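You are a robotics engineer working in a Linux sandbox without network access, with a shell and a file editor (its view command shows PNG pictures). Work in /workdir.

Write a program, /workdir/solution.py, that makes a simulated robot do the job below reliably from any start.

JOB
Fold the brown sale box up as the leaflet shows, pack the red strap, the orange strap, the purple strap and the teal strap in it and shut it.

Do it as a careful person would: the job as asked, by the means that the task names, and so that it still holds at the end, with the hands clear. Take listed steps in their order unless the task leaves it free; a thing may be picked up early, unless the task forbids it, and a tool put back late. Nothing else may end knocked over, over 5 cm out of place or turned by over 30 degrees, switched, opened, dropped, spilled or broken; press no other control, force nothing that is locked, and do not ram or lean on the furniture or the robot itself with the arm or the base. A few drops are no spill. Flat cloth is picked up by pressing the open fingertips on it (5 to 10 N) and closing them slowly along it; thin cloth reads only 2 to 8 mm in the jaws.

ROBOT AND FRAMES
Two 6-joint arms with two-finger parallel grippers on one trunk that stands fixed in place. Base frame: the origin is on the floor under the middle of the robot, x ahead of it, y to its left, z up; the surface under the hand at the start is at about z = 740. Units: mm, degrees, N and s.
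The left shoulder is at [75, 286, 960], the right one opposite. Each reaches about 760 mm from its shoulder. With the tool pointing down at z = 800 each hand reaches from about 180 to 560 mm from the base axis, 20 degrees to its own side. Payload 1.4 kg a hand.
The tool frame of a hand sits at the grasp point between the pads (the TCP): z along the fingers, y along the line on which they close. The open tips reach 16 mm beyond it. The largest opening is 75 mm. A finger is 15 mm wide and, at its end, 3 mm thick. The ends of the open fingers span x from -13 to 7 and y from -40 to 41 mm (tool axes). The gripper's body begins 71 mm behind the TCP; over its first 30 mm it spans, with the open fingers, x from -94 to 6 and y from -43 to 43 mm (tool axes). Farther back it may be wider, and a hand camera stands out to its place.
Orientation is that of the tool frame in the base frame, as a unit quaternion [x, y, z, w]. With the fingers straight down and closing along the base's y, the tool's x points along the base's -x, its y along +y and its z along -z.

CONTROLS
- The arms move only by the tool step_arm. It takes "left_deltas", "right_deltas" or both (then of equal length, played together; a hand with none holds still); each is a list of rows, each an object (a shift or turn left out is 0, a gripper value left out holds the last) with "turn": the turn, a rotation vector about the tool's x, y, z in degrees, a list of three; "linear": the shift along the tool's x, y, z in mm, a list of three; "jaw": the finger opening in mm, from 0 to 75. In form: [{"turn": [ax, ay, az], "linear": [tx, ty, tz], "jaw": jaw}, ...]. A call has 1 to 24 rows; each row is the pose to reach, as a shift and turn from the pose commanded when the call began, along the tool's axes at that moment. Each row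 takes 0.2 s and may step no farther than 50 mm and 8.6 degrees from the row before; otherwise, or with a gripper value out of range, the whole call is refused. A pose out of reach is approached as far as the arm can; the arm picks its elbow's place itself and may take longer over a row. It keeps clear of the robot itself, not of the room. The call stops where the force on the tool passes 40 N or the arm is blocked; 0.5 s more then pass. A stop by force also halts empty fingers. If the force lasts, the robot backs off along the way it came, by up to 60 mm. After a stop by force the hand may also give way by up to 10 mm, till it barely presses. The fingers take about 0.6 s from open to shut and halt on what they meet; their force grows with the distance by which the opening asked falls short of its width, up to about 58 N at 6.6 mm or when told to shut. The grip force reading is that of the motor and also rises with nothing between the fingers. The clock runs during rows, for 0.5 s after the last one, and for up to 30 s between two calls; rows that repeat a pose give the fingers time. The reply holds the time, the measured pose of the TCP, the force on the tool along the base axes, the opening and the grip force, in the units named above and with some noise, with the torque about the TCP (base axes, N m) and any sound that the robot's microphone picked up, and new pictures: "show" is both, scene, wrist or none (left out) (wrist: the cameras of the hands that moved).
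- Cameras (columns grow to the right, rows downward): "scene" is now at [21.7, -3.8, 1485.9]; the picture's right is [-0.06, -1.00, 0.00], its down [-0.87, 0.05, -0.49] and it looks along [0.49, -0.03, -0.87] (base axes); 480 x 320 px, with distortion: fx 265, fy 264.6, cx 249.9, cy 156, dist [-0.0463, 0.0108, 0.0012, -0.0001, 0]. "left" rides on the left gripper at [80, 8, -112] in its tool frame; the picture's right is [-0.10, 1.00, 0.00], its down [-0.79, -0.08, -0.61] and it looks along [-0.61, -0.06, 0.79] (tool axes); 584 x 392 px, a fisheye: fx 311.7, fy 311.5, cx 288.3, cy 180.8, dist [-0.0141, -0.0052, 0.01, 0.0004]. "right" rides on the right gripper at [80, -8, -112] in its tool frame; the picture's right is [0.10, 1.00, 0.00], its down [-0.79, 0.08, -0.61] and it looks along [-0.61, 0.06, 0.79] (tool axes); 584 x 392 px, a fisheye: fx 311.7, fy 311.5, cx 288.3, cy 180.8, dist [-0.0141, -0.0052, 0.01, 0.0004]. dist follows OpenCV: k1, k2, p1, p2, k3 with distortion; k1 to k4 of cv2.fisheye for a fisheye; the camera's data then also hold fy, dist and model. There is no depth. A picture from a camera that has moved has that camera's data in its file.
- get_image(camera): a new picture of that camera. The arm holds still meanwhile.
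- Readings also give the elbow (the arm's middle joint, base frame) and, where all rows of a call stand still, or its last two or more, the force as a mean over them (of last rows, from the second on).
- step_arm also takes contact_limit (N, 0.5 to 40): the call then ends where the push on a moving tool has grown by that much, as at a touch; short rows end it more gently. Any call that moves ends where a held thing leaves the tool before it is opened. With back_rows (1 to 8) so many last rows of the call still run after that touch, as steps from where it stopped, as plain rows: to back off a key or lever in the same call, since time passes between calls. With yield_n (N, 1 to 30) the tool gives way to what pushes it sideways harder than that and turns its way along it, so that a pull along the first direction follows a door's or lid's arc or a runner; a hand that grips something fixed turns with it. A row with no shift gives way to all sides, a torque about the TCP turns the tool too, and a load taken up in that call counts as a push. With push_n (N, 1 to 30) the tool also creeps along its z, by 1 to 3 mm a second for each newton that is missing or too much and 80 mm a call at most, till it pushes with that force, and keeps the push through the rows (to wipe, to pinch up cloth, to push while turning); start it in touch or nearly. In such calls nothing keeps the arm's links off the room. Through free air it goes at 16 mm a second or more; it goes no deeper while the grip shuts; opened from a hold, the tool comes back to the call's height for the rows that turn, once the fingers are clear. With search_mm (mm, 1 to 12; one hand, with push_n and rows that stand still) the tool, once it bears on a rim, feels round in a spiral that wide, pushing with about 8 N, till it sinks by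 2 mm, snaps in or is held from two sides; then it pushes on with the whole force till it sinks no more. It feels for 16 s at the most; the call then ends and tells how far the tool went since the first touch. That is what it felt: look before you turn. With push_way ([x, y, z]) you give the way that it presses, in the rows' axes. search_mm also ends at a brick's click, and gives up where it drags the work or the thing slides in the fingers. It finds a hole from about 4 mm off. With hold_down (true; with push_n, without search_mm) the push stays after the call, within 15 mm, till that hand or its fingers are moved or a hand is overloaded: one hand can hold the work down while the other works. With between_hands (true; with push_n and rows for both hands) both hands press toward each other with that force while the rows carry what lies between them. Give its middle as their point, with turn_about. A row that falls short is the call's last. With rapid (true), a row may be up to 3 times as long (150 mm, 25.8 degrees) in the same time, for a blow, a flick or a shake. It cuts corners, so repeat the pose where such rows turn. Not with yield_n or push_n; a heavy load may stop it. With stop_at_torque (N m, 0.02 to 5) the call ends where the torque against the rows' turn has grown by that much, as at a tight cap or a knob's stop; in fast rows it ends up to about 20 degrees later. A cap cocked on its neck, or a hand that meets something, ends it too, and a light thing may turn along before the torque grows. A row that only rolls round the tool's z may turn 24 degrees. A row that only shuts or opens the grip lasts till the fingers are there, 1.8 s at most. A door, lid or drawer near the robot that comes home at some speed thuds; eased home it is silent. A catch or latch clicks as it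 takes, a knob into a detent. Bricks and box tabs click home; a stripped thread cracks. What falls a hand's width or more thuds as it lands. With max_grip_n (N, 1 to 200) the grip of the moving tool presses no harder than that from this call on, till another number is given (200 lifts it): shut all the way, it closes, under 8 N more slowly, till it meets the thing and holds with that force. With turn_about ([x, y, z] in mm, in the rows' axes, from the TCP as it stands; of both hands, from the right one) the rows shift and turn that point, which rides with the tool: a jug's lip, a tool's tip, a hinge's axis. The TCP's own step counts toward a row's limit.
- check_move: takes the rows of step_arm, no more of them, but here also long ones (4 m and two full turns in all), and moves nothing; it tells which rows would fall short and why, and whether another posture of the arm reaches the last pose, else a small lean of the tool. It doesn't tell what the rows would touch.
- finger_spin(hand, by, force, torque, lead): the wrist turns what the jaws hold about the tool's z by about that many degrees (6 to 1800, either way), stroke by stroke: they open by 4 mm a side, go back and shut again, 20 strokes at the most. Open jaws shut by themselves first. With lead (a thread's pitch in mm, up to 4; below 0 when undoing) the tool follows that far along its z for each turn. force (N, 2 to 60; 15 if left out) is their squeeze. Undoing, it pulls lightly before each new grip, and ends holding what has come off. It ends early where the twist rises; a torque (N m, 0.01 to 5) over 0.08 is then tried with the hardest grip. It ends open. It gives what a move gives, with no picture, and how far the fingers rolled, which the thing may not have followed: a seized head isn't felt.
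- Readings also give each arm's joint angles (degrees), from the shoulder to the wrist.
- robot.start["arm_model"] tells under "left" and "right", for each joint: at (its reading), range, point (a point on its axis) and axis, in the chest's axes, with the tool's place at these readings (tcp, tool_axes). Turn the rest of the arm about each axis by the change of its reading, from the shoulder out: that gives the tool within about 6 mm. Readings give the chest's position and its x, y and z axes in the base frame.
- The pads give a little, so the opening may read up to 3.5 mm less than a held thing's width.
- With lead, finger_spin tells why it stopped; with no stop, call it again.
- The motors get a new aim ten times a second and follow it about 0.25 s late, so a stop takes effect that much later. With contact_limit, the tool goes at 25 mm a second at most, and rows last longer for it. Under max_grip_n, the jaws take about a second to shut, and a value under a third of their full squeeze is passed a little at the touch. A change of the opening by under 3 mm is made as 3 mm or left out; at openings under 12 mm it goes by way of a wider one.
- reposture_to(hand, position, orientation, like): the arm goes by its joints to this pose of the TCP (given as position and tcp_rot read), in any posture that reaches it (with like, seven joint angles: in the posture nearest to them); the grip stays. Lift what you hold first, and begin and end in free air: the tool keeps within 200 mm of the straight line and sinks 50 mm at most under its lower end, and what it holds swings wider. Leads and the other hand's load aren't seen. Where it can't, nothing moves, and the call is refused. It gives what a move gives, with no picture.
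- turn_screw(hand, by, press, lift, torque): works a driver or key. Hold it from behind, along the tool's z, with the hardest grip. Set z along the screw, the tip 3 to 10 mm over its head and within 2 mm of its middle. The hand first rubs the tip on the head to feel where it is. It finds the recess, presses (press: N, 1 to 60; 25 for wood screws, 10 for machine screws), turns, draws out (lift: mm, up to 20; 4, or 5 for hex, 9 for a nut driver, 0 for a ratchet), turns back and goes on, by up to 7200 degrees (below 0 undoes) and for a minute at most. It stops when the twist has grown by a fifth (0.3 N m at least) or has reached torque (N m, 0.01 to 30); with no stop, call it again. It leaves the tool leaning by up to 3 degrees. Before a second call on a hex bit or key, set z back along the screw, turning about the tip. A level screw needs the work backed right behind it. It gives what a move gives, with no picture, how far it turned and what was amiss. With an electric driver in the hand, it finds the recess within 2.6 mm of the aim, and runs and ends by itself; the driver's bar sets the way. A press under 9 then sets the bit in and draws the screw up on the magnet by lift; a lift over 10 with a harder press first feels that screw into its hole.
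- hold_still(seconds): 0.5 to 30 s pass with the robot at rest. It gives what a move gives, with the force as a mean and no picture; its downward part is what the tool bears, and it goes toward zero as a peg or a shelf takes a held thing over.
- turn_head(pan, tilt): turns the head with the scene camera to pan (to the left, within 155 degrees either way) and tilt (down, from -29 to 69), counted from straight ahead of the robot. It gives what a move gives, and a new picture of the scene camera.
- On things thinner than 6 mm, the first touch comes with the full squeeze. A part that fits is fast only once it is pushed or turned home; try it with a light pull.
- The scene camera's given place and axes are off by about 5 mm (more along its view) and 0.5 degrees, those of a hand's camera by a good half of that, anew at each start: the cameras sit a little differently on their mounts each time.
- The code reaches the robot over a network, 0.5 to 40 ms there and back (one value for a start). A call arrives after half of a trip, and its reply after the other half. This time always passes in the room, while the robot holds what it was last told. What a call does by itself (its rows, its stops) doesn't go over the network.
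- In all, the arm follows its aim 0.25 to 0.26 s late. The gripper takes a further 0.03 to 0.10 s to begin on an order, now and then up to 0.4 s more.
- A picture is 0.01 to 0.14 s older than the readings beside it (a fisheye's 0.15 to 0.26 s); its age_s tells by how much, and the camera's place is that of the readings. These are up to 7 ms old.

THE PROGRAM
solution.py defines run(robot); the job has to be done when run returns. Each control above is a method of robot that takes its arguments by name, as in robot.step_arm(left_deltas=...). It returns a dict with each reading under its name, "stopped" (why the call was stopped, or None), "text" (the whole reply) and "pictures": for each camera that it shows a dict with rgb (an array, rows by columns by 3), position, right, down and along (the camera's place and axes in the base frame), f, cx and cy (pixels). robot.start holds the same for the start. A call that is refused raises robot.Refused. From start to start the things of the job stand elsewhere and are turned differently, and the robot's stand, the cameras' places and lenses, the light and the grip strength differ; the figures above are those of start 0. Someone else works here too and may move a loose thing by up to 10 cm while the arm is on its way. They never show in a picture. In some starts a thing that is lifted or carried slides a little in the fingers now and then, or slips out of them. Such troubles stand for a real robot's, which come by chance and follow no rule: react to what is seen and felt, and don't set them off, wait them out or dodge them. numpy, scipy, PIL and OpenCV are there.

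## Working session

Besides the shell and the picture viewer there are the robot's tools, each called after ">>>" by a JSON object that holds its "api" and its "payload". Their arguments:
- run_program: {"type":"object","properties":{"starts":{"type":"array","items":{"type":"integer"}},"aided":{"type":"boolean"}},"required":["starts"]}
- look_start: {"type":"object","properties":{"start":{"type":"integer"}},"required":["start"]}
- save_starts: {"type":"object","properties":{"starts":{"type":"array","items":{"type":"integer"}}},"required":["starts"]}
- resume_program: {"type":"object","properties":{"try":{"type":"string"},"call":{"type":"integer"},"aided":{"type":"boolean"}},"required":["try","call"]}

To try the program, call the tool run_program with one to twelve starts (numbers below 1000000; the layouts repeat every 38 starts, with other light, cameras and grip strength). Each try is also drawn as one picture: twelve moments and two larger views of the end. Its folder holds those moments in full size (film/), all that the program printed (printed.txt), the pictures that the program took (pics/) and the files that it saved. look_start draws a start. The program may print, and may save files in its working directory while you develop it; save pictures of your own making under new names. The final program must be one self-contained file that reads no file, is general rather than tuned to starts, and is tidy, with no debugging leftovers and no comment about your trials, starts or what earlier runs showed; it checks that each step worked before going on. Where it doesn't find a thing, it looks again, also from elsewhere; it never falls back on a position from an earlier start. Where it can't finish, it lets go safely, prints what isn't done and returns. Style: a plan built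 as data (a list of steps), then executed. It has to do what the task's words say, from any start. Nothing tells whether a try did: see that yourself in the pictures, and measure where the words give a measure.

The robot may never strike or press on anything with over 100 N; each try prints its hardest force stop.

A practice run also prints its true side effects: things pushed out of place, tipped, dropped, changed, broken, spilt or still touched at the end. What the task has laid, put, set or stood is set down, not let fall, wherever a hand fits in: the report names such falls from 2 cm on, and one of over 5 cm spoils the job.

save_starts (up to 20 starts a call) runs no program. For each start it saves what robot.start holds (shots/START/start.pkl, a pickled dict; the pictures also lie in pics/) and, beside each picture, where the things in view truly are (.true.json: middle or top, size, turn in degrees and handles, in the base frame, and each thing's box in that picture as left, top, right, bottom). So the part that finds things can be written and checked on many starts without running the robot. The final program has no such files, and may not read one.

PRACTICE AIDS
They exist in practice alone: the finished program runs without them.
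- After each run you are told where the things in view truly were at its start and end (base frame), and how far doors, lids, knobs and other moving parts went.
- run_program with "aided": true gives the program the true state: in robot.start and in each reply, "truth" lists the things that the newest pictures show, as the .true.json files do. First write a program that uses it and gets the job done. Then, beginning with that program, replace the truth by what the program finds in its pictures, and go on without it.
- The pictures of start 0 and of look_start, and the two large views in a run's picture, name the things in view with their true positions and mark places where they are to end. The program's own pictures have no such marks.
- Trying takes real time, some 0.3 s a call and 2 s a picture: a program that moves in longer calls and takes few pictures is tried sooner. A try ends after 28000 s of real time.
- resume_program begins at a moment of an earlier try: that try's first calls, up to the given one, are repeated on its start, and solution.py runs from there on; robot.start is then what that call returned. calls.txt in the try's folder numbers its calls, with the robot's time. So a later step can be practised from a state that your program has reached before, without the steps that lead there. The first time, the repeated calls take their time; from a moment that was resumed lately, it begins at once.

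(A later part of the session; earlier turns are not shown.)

View /workdir/runs/080_start1/film.png

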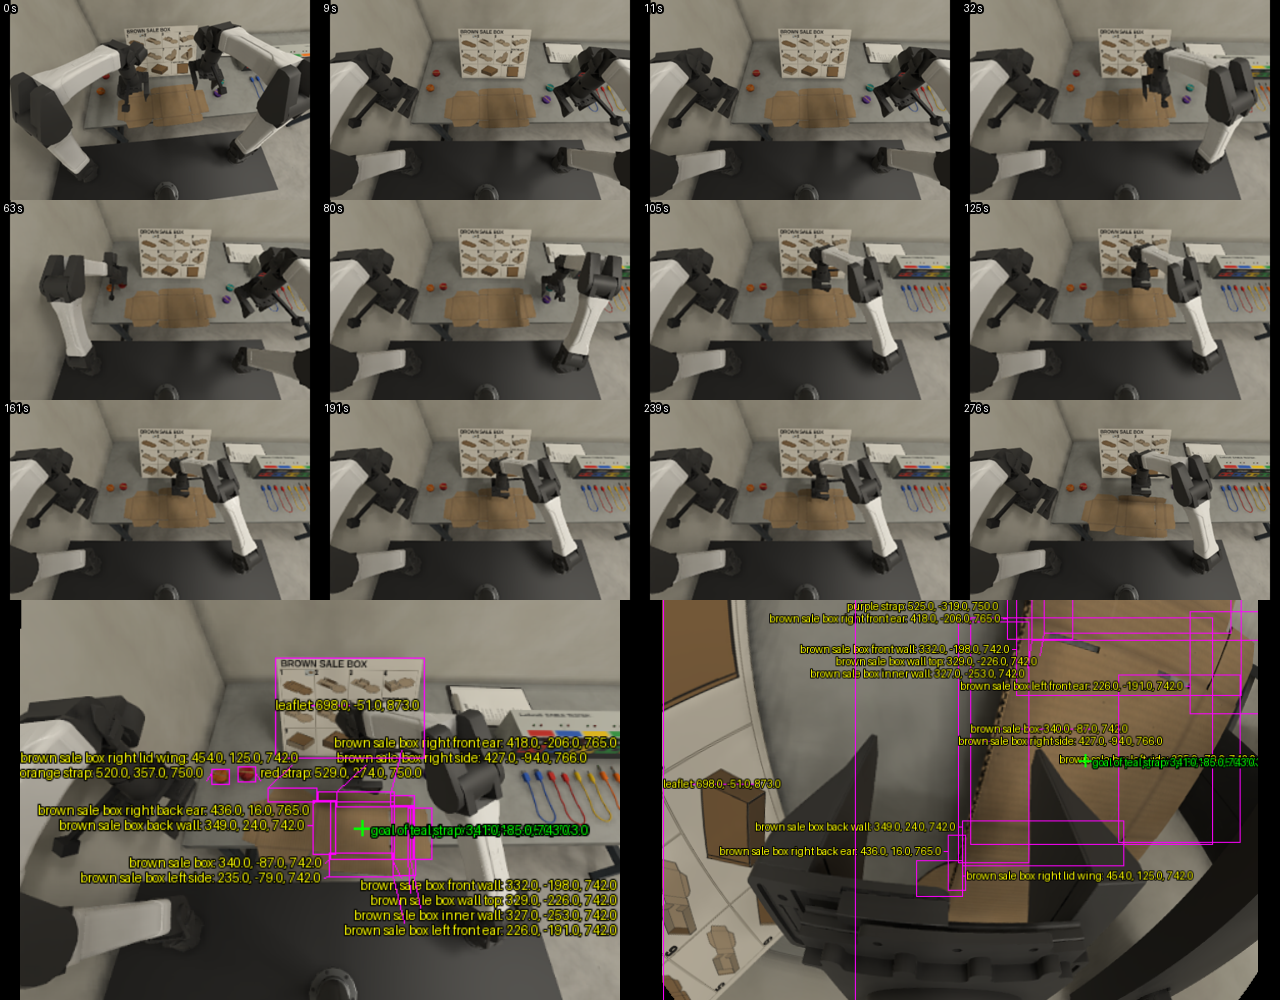

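```bash
cd /workdir && ls -la old; grep -n "^def \|^class \|    def " old/*ops*.py | head -80; cat runs/080_start1/calls.txt | sed -n 128,146p | cut -c1-220
```

```text
total 40
drwxr-xr-x  3 agent agent  4096 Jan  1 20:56 .
drwxr-xr-x 10 agent agent  4096 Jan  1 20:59 ..
drwxr-xr-x  2 agent agent  4096 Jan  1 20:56 src5
-rw-r--r--  1 agent agent  3007 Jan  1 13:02 x_cal.py
-rw-r--r--  1 agent agent  2778 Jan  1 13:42 x_fin.py
-rw-r--r--  1 agent agent 16697 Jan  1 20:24 x_ops.py
3:def stroke(D,h,name,c,n,L,R0,goal=160,rest=None,press=23,roll=30,flat=25,dwell=20,grip=11):
7:    def rep(a):
10:    def width(th,phi):
33:        def on(g):
43:def crease(D,h,name,c,n,L,R0,goal,want,**k):
48:def hold(D,h,p,R,force=12,jaw=75):
51:def unhold(D,h,z=90):
56:def outward(D,h,p):
60:def ear(D,h,s,e,end=158):
62:    def aim(x,y,z,w,f,speed): return Aim(vec(s*(SIDE+x),e*(EAR+y),z)-(6.5-Aim(Z,R,0).point[0])*R[:,0],R,np.clip(w,0,75),f*s*int(np.sign(R[0,1])),speed=speed)
63:    def first(a,z=10,speed=70): return aim(np.interp(a,(0,30),(lean,0))-44*sin(a)+1.4*cos(a),44*cos(a)+1.4*sin(a),z,65,1,speed)
64:    def second(a,z=28,speed=70,y=0):
79:def front(D,h):
80:    def aim(y,z,t,w=0,speed=70): return Aim((0,y,z),tool(0,90,t),w,1,speed=speed)
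83:    def over(G):
93:def tipof(D,h,point): return apply(inv(D.w.box())@h.pose(),point)
94:def flatten(D,h,name,c,n,L,az,goal=151,dwell=10):
96:    def A(a,up=0,push=(0,0,0),speed=70): return Aim(c+n*(r*cos(a)+4*sin(a))+Z*(1.4+r*sin(a)-1.4*cos(a)+up),R,0,0,push,speed=speed)
97:    def angle():
111:def lift(D,h,c,n,L,R0,tau=6,push=10,down=5,upto=40,tag=''):
113:    def A(a,F=push,dn=0,out=0,up=0,speed=25):
117:    def rep(t):
124:def lift2(D,h,upto=60,tau=6):
126:    def A(G,F,dn=0,out=0,up=0,speed=25):
136:def upright(D,h,s,y=-30,az=90):
138:    def A(x,z,speed=70): return Aim(c+n*(x+4.4)+Z*z,R,0,0,speed=speed)
144:def front(D,h):
145:    def aim(y,z,t,w=0,speed=70,push=(0,0,0)): return Aim((0,y,z),tool(0,90,t),w,1,push,speed=speed)
148:    def over(T,I,r,t,push=0):
161:def press_at(D,h,p,R,force=12,jaw=75):
164:def raise_lid(D,h,top=44):
165:    def A(a,up,jaw,speed=100):
170:def push_lid(D,h,Gs,r=135,first=False):
171:    def A(G,out=0,speed=100):
178:def raise_lid(D,h,s=-1,top=68,t1=10):
179:    def A(a,up,jaw,speed=100):
186:def unbend(D,h,c,n,R0,to=30):
190:    def on(g):
194:def shut(D,L,R):
205:def raise_lid(D,h,s=-1,top=68,t1=10):
207:    def A(a,up,jaw,speed=100,dx=0):
218:def shut(D,L,R):
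220:    def A(G,x,psi=30,push=0,speed=100,w=50,out=0):
224:    def lg(t): D.log(h,t,-int(np.sign(A(90,0).R[0,1])))
128 247.0 s step_arm
129 248.6 s step_arm
130 252.2 s step_arm
131 252.2 s get_image
132 254.1 s step_arm
133 255.3 s step_arm
134 256.4 s step_arm
135 257.6 s step_arm
136 258.5 s step_arm
137 260.0 s step_arm
138 262.0 s step_arm
139 266.4 s step_arm
140 268.9 s step_arm
141 269.7 s reposture_to
142 270.5 s reposture_to
143 273.0 s step_arm
144 275.6 s step_arm
145 275.6 s get_image
```

```bash
cd /workdir && sed -n 1,58p old/x_ops.py; sed -n 94,110p old/x_ops.py; ls old/src5; ls runs | tail -45 | tr '\n' ' '
```

```text
cos=lambda a:np.cos(np.radians(a)); sin=lambda a:np.sin(np.radians(a))
def stroke(D,h,name,c,n,L,R0,goal=160,rest=None,press=23,roll=30,flat=25,dwell=20,grip=11):
    rho=D.r.ang.get(name,0) if rest is None else rest
    d=min(70.5-L*cos(rho)-(2 if rho>20 else 0),54); f=-int(np.sign(R0[:,1]@n)); axis=np.cross(n,Z); Rt=lambda a:rot(axis,a)@R0
    p=c-d*n+CARD*Z; F=-press*Z; hover=max(45,L*sin(rho)+22); th0=-4.3 if rho<8 else -1 if rho<20 else 0
    def rep(a):
        t=apply(inv(D.truebox()@D.off)@h.pose(),(0,f*h.width/2,16)); G=h.force@D.w.box()[:3,:3]
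        return ' |%d w%.0f x%.0f z%.1f F%.0f,%.0f g%.0f %s'%(a,h.width,(c-t)@n,t[2],G@n,G[2],D.r.last[h.name+'_grasp_force'],D.r.news())
    def width(th,phi):
        if phi<90+th: return d*cos(th)+L*cos(phi-th)+1.4*sin(phi-th)-1.4*sin(th)
        return (d*sin(phi)+1.4+1.4*cos(phi))/sin(phi-th)
    early=6*(rho>=55)
    h.go(Aim(p+early*n+hover*Z,Rt(th0),75,f)); D.look(h,quiet=True); out=name
    h.go(Aim(p+early*n+(L*sin(rho)+9)*Z,Rt(th0),75,f,speed=80)); h.settle(1,3)
    if early: h.go(Aim(p+early*n+(L*sin(rho)-15)*Z,Rt(th0),75,f,speed=80),rest=0)
    if rho>8: h.go(Aim(p+6*Z,Rt(th0),75,f,speed=80)); h.settle()
    h.go(Aim(p,Rt(th0),75,f,speed=30),*[Aim(p,Rt(th0),75,f,F*k) for k in (.3,.55,.75,.9,1)],rest=1); out+=' d%d'%d+rep(th0)
    if rho<55:
        s0=L*sin(rho)+2*(rho<8); phi=lambda th:th+np.degrees(np.arcsin(min(1,(s0+d*sin(th))/L)))
        w0=d+L*cos(rho)-2
        h.go(Aim(p,Rt(th0),L+3 if rho<8 else w0-6,f,F,span=w0),max_grip_n=grip,rest=3); out+=rep(th0)
        if rho<30: d=h.width+1.5-L*cos(rho); p[:2]=tipof(D,h,Aim(p,R0,h.width,f).point)[:2]
        path=[(th,min(h.width,width(th,phi(th))-2)) for th in (th0+2,3,6,10,15,20,25,roll)]
        h.go(*[Aim(p,Rt(th),np.clip(w-5,0,75),f,F,span=w,speed=30 if th<11 else 50) for th,w in path],rest=1,max_grip_n=grip); out+=rep(roll); a=roll
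        if phi(roll)-roll>48 and goal>90:
            end=min(90+roll+np.degrees(np.arcsin((d*cos(roll)-7)/L)),goal)
            ws=np.linspace(h.width,width(roll,end),int((h.width-width(roll,end))/3.1)+1)[1:]
            for part in np.array_split(ws,2): h.go(*[Aim(p,Rt(roll),w,f,F) for w in part],rest=2,max_grip_n=30); out+=rep(end)
        h.go(*[Aim(p,Rt(roll),x,f,F) for x in np.linspace(min(75,h.width+4),75,4)],Aim(p,Rt(0),75,f,F*.5),Aim(p+max(hover,L+18)*Z,Rt(0),75,f,speed=120),rest=1)
    else:
        r=min(d-14,.72*L); F=F*.9
        def on(g):
            u,z=d+r*cos(g)+1.4*sin(g),r*sin(g)-1.4*cos(g)-1.4
            return np.degrees(np.arctan2(z,u)),min(75,np.hypot(u,z))
        path=[*zip(np.linspace(0,on(100)[0],6)[1:],np.linspace(75,on(100)[1],6)[1:]),*[on(g) for g in (112,124,136,146,154)]]
        h.go(*[Aim(p,Rt(a),w,f,F,speed=70) for a,w in path],rest=2,max_grip_n=25); a,w=path[-1]; out+=rep(154)
        tip=lambda g:c+n*(r*cos(g)+1.4*sin(g))+Z*(1.4+r*sin(g)-1.4*cos(g))
        h.go(*[Aim(tip(154+(goal-154)*k),Rt(a+(3-a)*k),w,-f,-Z*np.interp(k,(0,1),(16,flat))) for k in np.linspace(0,1,6)[1:]],rest=dwell,max_grip_n=60); out+=rep(goal)
        h.go(Aim(tip(142),Rt(3),w,-f,speed=60),*[Aim(tip(g),Rt(3),w+(75-w)*k,-f,speed=100) for g,k in ((120,.5),(95,1),(65,1))],Aim(tip(65)+(L+20-tip(65)[2])*Z,Rt(3),75,-f,speed=120),rest=1)
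    print(out,'| rest',D.r.news())

def crease(D,h,name,c,n,L,R0,goal,want,**k):
    for i in range(7):
        if D.r.ang.get(name,0)>=want: return
        stroke(D,h,name,c,n,L,R0,goal,**k)

def hold(D,h,p,R,force=12,jaw=75):
    h.go(Aim(vec(*p,90),R,jaw)); D.look(h,quiet=True); h.go(Aim(vec(*p,8),R,jaw,speed=100)); h.settle(2)
    h.go(Aim(vec(*p,CARD),R,jaw,speed=30),Aim(vec(*p,CARD),R,jaw,0,-force*Z),rest=1)
def unhold(D,h,z=90):
    T=inv(D.w.box())@h.pose(); p=apply(T,(0,0,16)); h.go(Aim(vec(p[0],p[1],z),T[:3,:3],h.jaw,speed=100),rest=0)



def outward(D,h,p):
    d=D.w.box()[:3,:3].T@(apply(D.w.box(),p)-h.chain.points[0]); return np.degrees(np.arctan2(d[1],d[0]))

def flatten(D,h,name,c,n,L,az,goal=151,dwell=10):
    rho=D.r.ang[name]; r=L-12
    def A(a,up=0,push=(0,0,0),speed=70): return Aim(c+n*(r*cos(a)+4*sin(a))+Z*(1.4+r*sin(a)-1.4*cos(a)+up),R,0,0,push,speed=speed)
    def angle():
        t=tipof(D,h,A(goal).point)-c; u,z=t@n-3,t[2]-1.4
        return np.degrees(np.arctan2(z,u)+1.4/np.hypot(u,z))
    for tilt in (0,8,16,24,32):
        R=tool(az,outward(D,h,c),tilt)
        if h.room([A(rho-25,45),A(goal)])>5: break
    h.go(A(rho-25,45,speed=200)); D.look(h,quiet=True); h.go(*[A(a) for a in np.linspace(rho-25,138,7)],A(goal,0,-n*4-Z*4),rest=2); out='flat t%d '%tilt
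    for force in range(8,33,3):
        out+='|%.0f %s'%(angle(),D.r.news())
        if angle()>goal-1.5: break
        h.go(A(goal,0,-n*5-Z*force),rest=1)
    play({h:[(h.sent,0)]*dwell}); out+=' |%.0f %s %s'%(angle(),D.r.news(),h.force)
    h.go(A(goal-5),*[A(a,speed=100) for a in (125,105,85,65)],A(65,40,speed=150),rest=1); D.log(h,out+' |')

a_math.py
b_kin.py
c_model.py
d_view.py
e_world.py
f_hand.py
x_cal.py
x_dev.py
x_fin.py
x_ops.py
036_start1 037_start1 038_start1 039_start1 040_start1 041_start1 042_start1 043_start1 044_start1 045_start1 046_start1 047_start1 048_start1 049_start1 050_start1 051_start1 052_start1 053_start1 054_start1 055_start1 056_start1 057_start1 058_start1 059_start1 060_start1 061_start1 062_start1 063_start1 064_start1 065_start1 066_start1 067_start1 068_start1 069_start1 070_start1 071_start1 072_start1 073_start1 074_start1 075_start1 076_start1 077_start1 078_start1 079_start1 080_start1 
```

```bash
cd /workdir && grep -l "side+" runs/*/printed.txt | tr '\n' ' '; for f in $(grep -l "side+" runs/0[2-6]*/printed.txt | tail -4); do echo "## $f"; grep -h "^side\|^flat" $f | cut -c1-330; done
```

```text
runs/030_start1/printed.txt runs/040_start1/printed.txt ## runs/030_start1/printed.txt
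side+ d20 |-3 w64 x16  |18 w60 x18 S+ 28 | rest S+ 8
side+ d20 |-2 w64 x19  |30 w51 x13 S+ 45 | rest S+ 21
side+ d21 |-2 w63 x21  |30 w45 x10 S+ 58 | rest S+ 28
side+ d23 |-2 w63 x24  |30 w41 x23 S+ 84 | rest S+ 41
side+ d29 |18 w51 x35 S+ 81 |29 w35 x36 S+ 108 |33 w21 x36 S+ 134 | rest S+ 69
side+ d49 |18 w70 x57 S+ 85 |27 w55 x58 S+ 107 |27 w34 x54 FE+ -10 S+ 140 BE+ -10 | rest FE+ 0 S+ 75 BE+ 0
side- d20 |-3 w70 x18  |18 w64 x17 S- 28 | rest S- 8
side- d20 |-2 w68 x19  |30 w58 x16 S- 52 | rest S- 23
side- d22 |-2 w66 x19  |30 w41 x7 S- 74 | rest S- 36
side- d27 |18 w51 x27 S- 78 |29 w33 x27 S- 108 |33 w19 x27 S- 133 | rest S- 69
side- d49 |18 w70 x51 S- 83 |27 w53 x51 S- 109 |27 w34 x50 BE- -10 FE- -10 S- 140 | rest BE- 0 FE- 0 S- 74
## runs/040_start1/printed.txt
side- d54 |36 w36 x50 S- 134 S+ 75 |5 w36 x43 BE- -1 FE- -1 F22 | rest S- 78
side+ d54 |36 w37 x58 S+ 28 |5 w37 x62  F20 | rest 
```

```bash
cd /workdir && grep -l "^flat\| flat t" runs/*/printed.txt | tr '\n' ' '; for f in $(grep -l "flat t" runs/*/printed.txt | tail -5); do echo "## $f"; grep -h "flat t" $f | cut -c1-400; done; ls runs/041_start1 runs/042_start1; cat runs/040_start1/printed.txt | cut -c1-300
```

```text
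runs/041_start1/printed.txt runs/043_start1/printed.txt runs/046_start1/printed.txt ## runs/041_start1/printed.txt
flat t0 S- 125 S+ 75 | BE- -58 FE- -58 S- 158 [-4.3 -0.3 22.7] | r tip [-100.6  -19.4   74. ] F[-0.  0. -2.] w0 g0 | box+0+0-0° BE- -30 FE- -30 S- 91
flat t0 S+ 107 | FE+ -39 S+ 152 BE+ -39 [ 7.6  0.5 24.2] | r tip [102.  -18.4  68. ] F[-0. -0. -2.] w0 g0 | box-1-1-1° FE+ -17 S+ 88 BE+ -17
## runs/043_start1/printed.txt
flat t0 |140 BE- -4 FE- -4 S- 138 S+ 75|143 BE- -7 FE- -7 S- 140|145 BE- -11 FE- -11 S- 142|146 BE- -16 FE- -16 S- 144|148 BE- -20 FE- -19 S- 146|149 BE- -24 FE- -24 S- 147|151 BE- -28 FE- -28 S- 149 |154 BE- -40 FE- -40 S- 152 [-5.6 -1.5 23.3] | r tip [-102.1  -17.9   73.8] F[ 1. -0. -3.] w0 g0 | box+1-0-0° BE- -17 FE- -17 S- 89
flat t0 |143 FE+ -2 S+ 137 BE+ -2|146 FE+ -4 S+ 138 BE+ -4|148 FE+ -7 S+ 140 BE+ -7|151 FE+ -10 S+ 141 BE+ -10 |152 FE+ -14 S+ 143 BE+ -15 [ 6.  -1.1 13.2] | r tip [102.3 -20.9  70. ] F[ 0.  1. -2.] w0 g0 | box+0-0-0° FE+ -0 S+ 84 BE+ -0
## runs/046_start1/printed.txt
flat t0 |145 FE+ -2 S+ 137 BE+ -2 |146 FE+ -4 BE+ -4 [8.7 0.1 4.8] | r tip [101.9 -32.   68.3] F[-2. -2. -2.] w0 g0 | box-1+0+0° FE+ -1 S+ 84 BE+ -1
flat t0 |145 FE+ -3 S+ 137 BE+ -3 |146 FE+ -5 S+ 138 BE+ -6 [ 5.  -1.9  5. ] | r tip [102.  -30.5  68.6] F[ 1.  1. -2.] w0 g0 | box-0-0-1° FE+ -1 S+ 84 BE+ -1
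flat t0 |145 FE+ -4 S+ 138 BE+ -4|147 FE+ -7 S+ 140 BE+ -7|149 FE+ -9 S+ 141 BE+ -9|152 FE+ -12 S+ 142 BE+ -12 |156 FE+ -28 S+ 148 BE+ -28 [ 5.8 -2.3 14.1] | r tip [103.5 -32.6  69.8] F[ 1.  1. -2.] w0 g0 | box+0+0+0° FE+ -13 S+ 88 BE+ -13
runs/041_start1:
calls.txt
film
film.png
pics
printed.txt
solution.py
state_be.pkl
state_fe.pkl
state_front.pkl
state_held.pkl
state_in.pkl
state_sides.pkl
views.pkl

runs/042_start1:
calls.txt
film
film.png
pics
printed.txt
solution.py
views.pkl
   !! stop stopped in row 3 (right hand): the force on the tool passed its limit at 40 N (the readings are from after the
side- d54 |36 w36 x50 S- 134 S+ 75 |5 w36 x43 BE- -1 FE- -1 F22 | rest S- 78
  look right 0.47 box [418.  -83.6] 3.6 err [-10.1  -0.8] 0.4 
side+ d54 |36 w37 x58 S+ 28 |5 w37 x62  F20 | rest 
== mark sides call 145
ear t16 az80 | 60 w51  | 130 w56 FE+ -1 | 158 w22  | r tip [ 153.4 -106.2   76.8] F[ 1.  0. -2.] w50 g0 | box-1-0-1° 
ear t0 az80 | 60 w49 FE- 48 | 130 w54 FE- 123 S- 82 | 158 w36 FE- 144 S- 84 | r tip [ -76.4 -119.5   71.3] F[-0.  1. -2.] w50 g0 | box-0+0-0° FE- 73
== mark fe call 167
ear t16 az70 | 60 w53 S- 76 | 130 w59  | 158 w22 S+ 32 | l tip [158.4  97.7  76.5] F[ 1. -0. -1.] w54 g0 | box-2-1+1° 
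ear t0 az60 | 60 w56 BE- 55 S- 90 | 130 w59 BE- 127 S- 81 | 158 w39 BE- 142 S- 90 | l tip [-71.2 126.1  70.3] F[-1. -0. -2.] w55 g0 | box+0-0-0° BE- 74 S- 76
== mark be call 191
inner d20 |26 w62 x19 T 21 I 18 | rest T 4 I 2
inner d20 |32 w54 x15 T 21 I 27 | rest T 6 I 8
== mark held call 216
in r tip [   0.  -183.6    2.6] F[ 4. -2. -1.] w0 g0 | box+0+0+0° 
arc r tip [ -0.6 -82.4  85.9] F[ 3. -2.  1.] w0 g0 | box+0+0+0° FE- 86 F 79 T 15 I 18 S- 72
top70 r tip [ -0.4 -66.   77. ] F[-1. -1.  3.] w32 g0 | box+0+0+0° FE- 102 F 94
top100 r tip [  0.7 -55.5  66.4] F[-5. -2.  5.] w35 g0 | box+0+0+0° FE- 128 F 100 T 26 I 25 S- 70
top130 r tip [  1.  -52.5  60.2] F[-5. -2. 10.] w29 g0 | box+0+0+0° FE- 132 F 102 T 38
top160 r tip [  1.5 -54.3  58.4] F[ 1.  2. 18.] w22 g1 | box+0+0+0° FE- 134 T 41
top180 r tip [  1.5 -54.9  57.1] F[-1.  2. 16.] w10 g3 | box+0+0+0° FE- 138 T 44 S- 72
pinch r tip [  1.7 -55.2  55.9] F[ 1.  4. 17.] w0 g19 | box+0+0+0° FE- 140 F 100 T 50 I 23 S- 74
open r tip [  2.3 -26.3  60.7] F[ 0.  5. 20.] w39 g0 | box+0+0+0° FE- 137 F 88 T 70 I 18 S- 78
up r tip [  1.3 -63.6  87.1] F[ 3. -0. -1.] w40 g0 | box+0+0+0° FE- 80 F 57 T 36 I 11
== mark front call 232
  look None 0.98 box [407.7 -85.1] 5.3 err [-7.5  2.8] -0.3 
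```

```bash
cd /workdir && awk '/^def go\(|^def exp|^def ex\(/,0' runs/046_start1/solution.py | cut -c1-260 | head -50; tail -32 runs/046_start1/solution.py | cut -c1-260; cat runs/046_start1/printed.txt | cut -c1-260
```

```text
def expm(v):
    return Rotation.from_rotvec(v).as_matrix()


def logm(R):
    return Rotation.from_matrix(R).as_rotvec()


def rot(axis, deg):
    return expm(unit(np.asarray(axis, float)) * np.radians(deg))


def heading(deg):
    return rot(Z, deg) @ X


def wrap(deg):
    return (deg + 180) % 360 - 180


def frame(R=np.eye(3), p=(0, 0, 0)):
    T = np.eye(4)
    T[:3, :3], T[:3, 3] = R, p
    return T


def inv(T):
    return frame(T[:3, :3].T, -T[:3, :3].T @ T[:3, 3])


def apply(T, P):
    return np.asarray(P, float) @ T[:3, :3].T + T[:3, 3]


def nudge(T, d):
    """T shifted by d[:3] (mm) and turned in place by d[3:] (rad), in the axes it is given in."""
    return frame(expm(d[3:]) @ T[:3, :3], T[:3, 3] + d[:3])


def gap(T, U):
    """The d for which nudge(U, d) is T."""
    return np.r_[T[:3, 3] - U[:3, 3], logm(T[:3, :3] @ U[:3, :3].T)]


def tool(body, toward=0., tilt=0.):
    """Fingers down with the gripper's body on the side of heading `body`, then leant so that
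    they point toward heading `toward`."""
    return rot(heading(toward - 90), tilt) @ rot(Z, body) @ DOWN


    for tilt in (0,8,16,24,32):
        R=tool(az,outward(D,h,c),tilt)
        if h.room([A(rho-25,45),A(goal)])>5: break
    h.go(A(rho-25,45,speed=200)); D.look(h,quiet=True); h.go(*[A(a) for a in np.linspace(rho-25,138,7)],A(goal,0,-n*4-Z*4),rest=2); out='flat t%d '%tilt
    for force in range(8,33,3):
        out+='|%.0f %s'%(angle(),D.r.news())
        if angle()>goal-1.5: break
        h.go(A(goal,0,-n*5-Z*force),rest=1)
    play({h:[(h.sent,0)]*dwell}); out+=' |%.0f %s %s'%(angle(),D.r.news(),h.force)
    h.go(A(goal-5),*[A(a,speed=100) for a in (125,105,85,65)],A(65,40,speed=150),rest=1); D.log(h,out+' |')

def lift(D,h,c,n,L,R0,tau=6,push=10,down=5,upto=40,tag=''):
    f=int(np.sign(R0[:,1]@n)); R=rot(np.cross(n,Z),-tau)@R0
    def A(a,F=push,dn=0,out=0,up=0,speed=25):
        u=n*cos(a)+Z*sin(a)
        return Aim(c+u*(L+out)+Z*(3*sin(tau)+up),R,75,f,-u*F-Z*dn+(Z*cos(a)-n*sin(a))*min(a,8)/4*(F>0),speed=speed)
    h.go(A(0,0,0,8,45,200)); D.look(h,quiet=True); h.go(A(0,0,0,7,4,100)); h.settle()
    def rep(t):
        p=tipof(D,h,A(0).point)-c; return ' |%s r%.0f z%.1f F%.0f,%.0f %s'%(t,np.hypot(p@n,p[2])-L,p[2],h.force@D.w.box()[:3,:3]@n,h.force[2],D.r.news())
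    h.go(A(0,0,down,6),A(0,down,down,3),A(0,down+3,down),A(0,push,down),A(0,push,down/2),rest=1); out=tag+rep('in')
    h.go(*[A(a*49/L) for a in (0,2,4,7,10,14)],rest=0); out+=rep(14)
    h.go(*[A(a,speed=50) for a in np.linspace(20*49/L,upto,4)],rest=1); out+=rep(upto)
    h.go(A(upto,0,0,0,0,50),A(upto*.6,0,0,8,0,100),A(upto,0,0,14,40,150),rest=0); D.log(h,out+' |')
def go(D,L,R):
    def sc(t): D.r.get_image(camera='scene'); print(t,{SH[k]:round(v,1) for k,v in D.r.ang.items() if k[:4] in('side','fron','back') and abs(v)>1})
    sc('start')
    for goal,dw in ((146,5),(146,100),(153,100)):
        flatten(D,R,'side+',vec(SIDE,-30,0),X,49.5,90,goal=goal,dwell=dw)
        for t in (1,10):
            D.r.hold_still(seconds=t); sc('after %d'%t)
    D.r.hold_still(seconds=30); sc('after 30')
    D.mark('sides')
start {'BE-': -16.9, 'FE-': -16.7, 'S-': 88.6, 'S+': 83.6}
  look right 0.56 box [392.5 -90.5] 0.2 err [-11.5   2.6] 0.8 BE- -17 FE- -17 S- 89 S+ 84
flat t0 |145 FE+ -2 S+ 137 BE+ -2 |146 FE+ -4 BE+ -4 [8.7 0.1 4.8] | r tip [101.9 -32.   68.3] F[-2. -2. -2.] w0 g0 | box-1+0+0° FE+ -1 S+ 84 BE+ -1
after 1 {'BE-': -16.9, 'FE-': -16.7, 'S-': 88.6, 'S+': 83.6}
after 10 {'BE-': -16.9, 'FE-': -16.7, 'S-': 88.6, 'S+': 83.6}
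  look right 0.57 box [392.4 -91.1] 0.0 err [-12.3   3.1] 1.0 
flat t0 |145 FE+ -3 S+ 137 BE+ -3 |146 FE+ -5 S+ 138 BE+ -6 [ 5.  -1.9  5. ] | r tip [102.  -30.5  68.6] F[ 1.  1. -2.] w0 g0 | box-0-0-1° FE+ -1 S+ 84 BE+ -1
after 1 {'BE-': -16.9, 'FE-': -16.7, 'S-': 88.6, 'S+': 83.6}
after 10 {'BE-': -16.9, 'FE-': -16.7, 'S-': 88.6, 'S+': 83.6}
  look right 0.54 box [391.6 -90.9] -0.0 err [-11.6   2.9] 0.0 
flat t0 |145 FE+ -4 S+ 138 BE+ -4|147 FE+ -7 S+ 140 BE+ -7|149 FE+ -9 S+ 141 BE+ -9|152 FE+ -12 S+ 142 BE+ -12 |156 FE+ -28 S+ 148 BE+ -28 [ 5.8 -2.3 14.1] | r tip [103.5 -32.6  69.8] F[ 1.  1. -2.] w0 g0 | box+0+0+0° FE+ -13 S+ 88 BE+ -13
after 1 {'BE-': -16.9, 'FE-': -16.7, 'S-': 88.6, 'FE+': -12.7, 'S+': 88.4, 'BE+': -12.9}
after 10 {'BE-': -16.9, 'FE-': -16.7, 'S-': 88.6, 'FE+': -12.7, 'S+': 88.4, 'BE+': -12.9}
after 30 {'BE-': -16.9, 'FE-': -16.7, 'S-': 88.6, 'FE+': -12.7, 'S+': 88.4, 'BE+': -12.9}
== mark sides call 191
```

```bash
cd /workdir && for r in 041 043; do sed -n '/^def go(D/,$p' runs/${r}_start1/solution.py | cut -c1-260 | head -14; done; grep -n "T 88\|I 91" runs/*/printed.txt | head -3; grep -h "^inner" runs/0[4-7]*/printed.txt | cut -c1-260 | tail; grep -h "^flap\|^wing" runs/07*/printed.txt | cut -c1-300 | tail -14
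```

```text
def go(D,L,R):
    D.r.ang.update({'side-':74.5,'side+':74.5})
    D.park(R)
    hold(D,L,(0,150),tool(-90,-90,35),15)
    for s,m in ((-1,'-'),(1,'+')): flatten(D,R,'side'+m,vec(s*SIDE,-20,0),s*X,49.5,90)
    D.mark('sides')
    for s in (1,-1): ear(D,R,s,-1)
    unhold(D,L); D.mark('fe'); D.park(L)
    hold(D,R,(0,-150),tool(90,90,30))
    for s in (1,-1): ear(D,L,s,1)
    unhold(D,R); D.park(L); D.mark('be')
    for roll in (26,32,32):
        rho=D.r.ang['inner']+D.r.ang['top']
        if rho<12: stroke(D,R,'inner',vec(-15,-INNER+3,0),-Y,49.3,tool(0),rest=rho,roll=roll)
def go(D,L,R):
    D.r.ang.update({'side-':74.5,'side+':74.5})
    D.park(R)
    hold(D,L,(0,150),tool(-90,-90,35),15)
    for s,m in ((-1,'-'),(1,'+')): flatten(D,R,'side'+m,vec(s*SIDE,-20,0),s*X,49.5,90)
    D.mark('sides')
    for s in (1,-1): ear(D,R,s,-1)
    unhold(D,L); D.mark('fe'); D.park(L)
    hold(D,R,(0,-150),tool(90,90,30))
    for s in (1,-1): ear(D,L,s,1)
    unhold(D,R); D.park(L); D.mark('be')
    for roll in (26,32,32):
        rho=D.r.ang['inner']+D.r.ang['top']
        if rho<12: stroke(D,R,'inner',vec(-15,-INNER+3,0),-Y,49.3,tool(0),rest=rho,roll=roll)
runs/053_start1/printed.txt:3:press22 r tip [  0.6 -81.8  52.5] F[-1. -1. 26.] w1 g0 | box-0-1+0° T 88 I 91
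runs/054_start1/printed.txt:1:  look left 0.59 box [379.2 -92.1] 0.1 err [-6.2 -1.9] 0.9 BE- 87 FE- 90 F 89 T 88 I 91 FL 94 S- 90 FE+ 90 S+ 90 BE+ 87
runs/055_start1/printed.txt:1:  look left 0.56 box [380.2 -92. ] 0.3 err [-7.2 -2. ] 0.7 BE- 87 FE- 90 F 89 T 88 I 91 FL 94 S- 90 FE+ 90 S+ 90 BE+ 87
inner d20 |32 w29 x9 T 3 I 2 FE+ 97 S+ 91 | rest FE- -38 FE+ 79 S+ 89
inner d20 |-6 w63 x13  |26 w41 x14 FE+ 87 S+ 92 | rest FE+ 79 S+ 84
inner d20 |-6 w63 x11  |32 w31 x11 FE+ 83 S+ 92 | rest FE+ 79 S+ 84
inner d20 |-6 w65 x15  |32 w31 x13 FE+ 84 S+ 92 | rest FE+ 79 S+ 84
inner d20 |-6 w60 x10 BE- -17 FE- -17 S- 89 S+ 84 |26 w35 x5 I 4 | rest 
inner d20 |-6 w58 x8  |32 w48 x6 T 7 I 34 | rest T 0 I 11
inner d21 |-2 w69 x20  |32 w58 x21 T 11 I 51 | rest T 1 I 21
inner d20 |-6 w62 x11 BE- -17 FE- -17 S- 88 FE+ -13 S+ 88 BE+ -13 |26 w55 x13 T 16 I 19 | rest T 1 I 3
inner d20 |-6 w62 x13  |32 w53 x11 T 18 I 24 | rest T 2 I 6
inner d20 |-2 w70 x21  |32 w59 x20 T 17 I 38 | rest T 4 I 14
```

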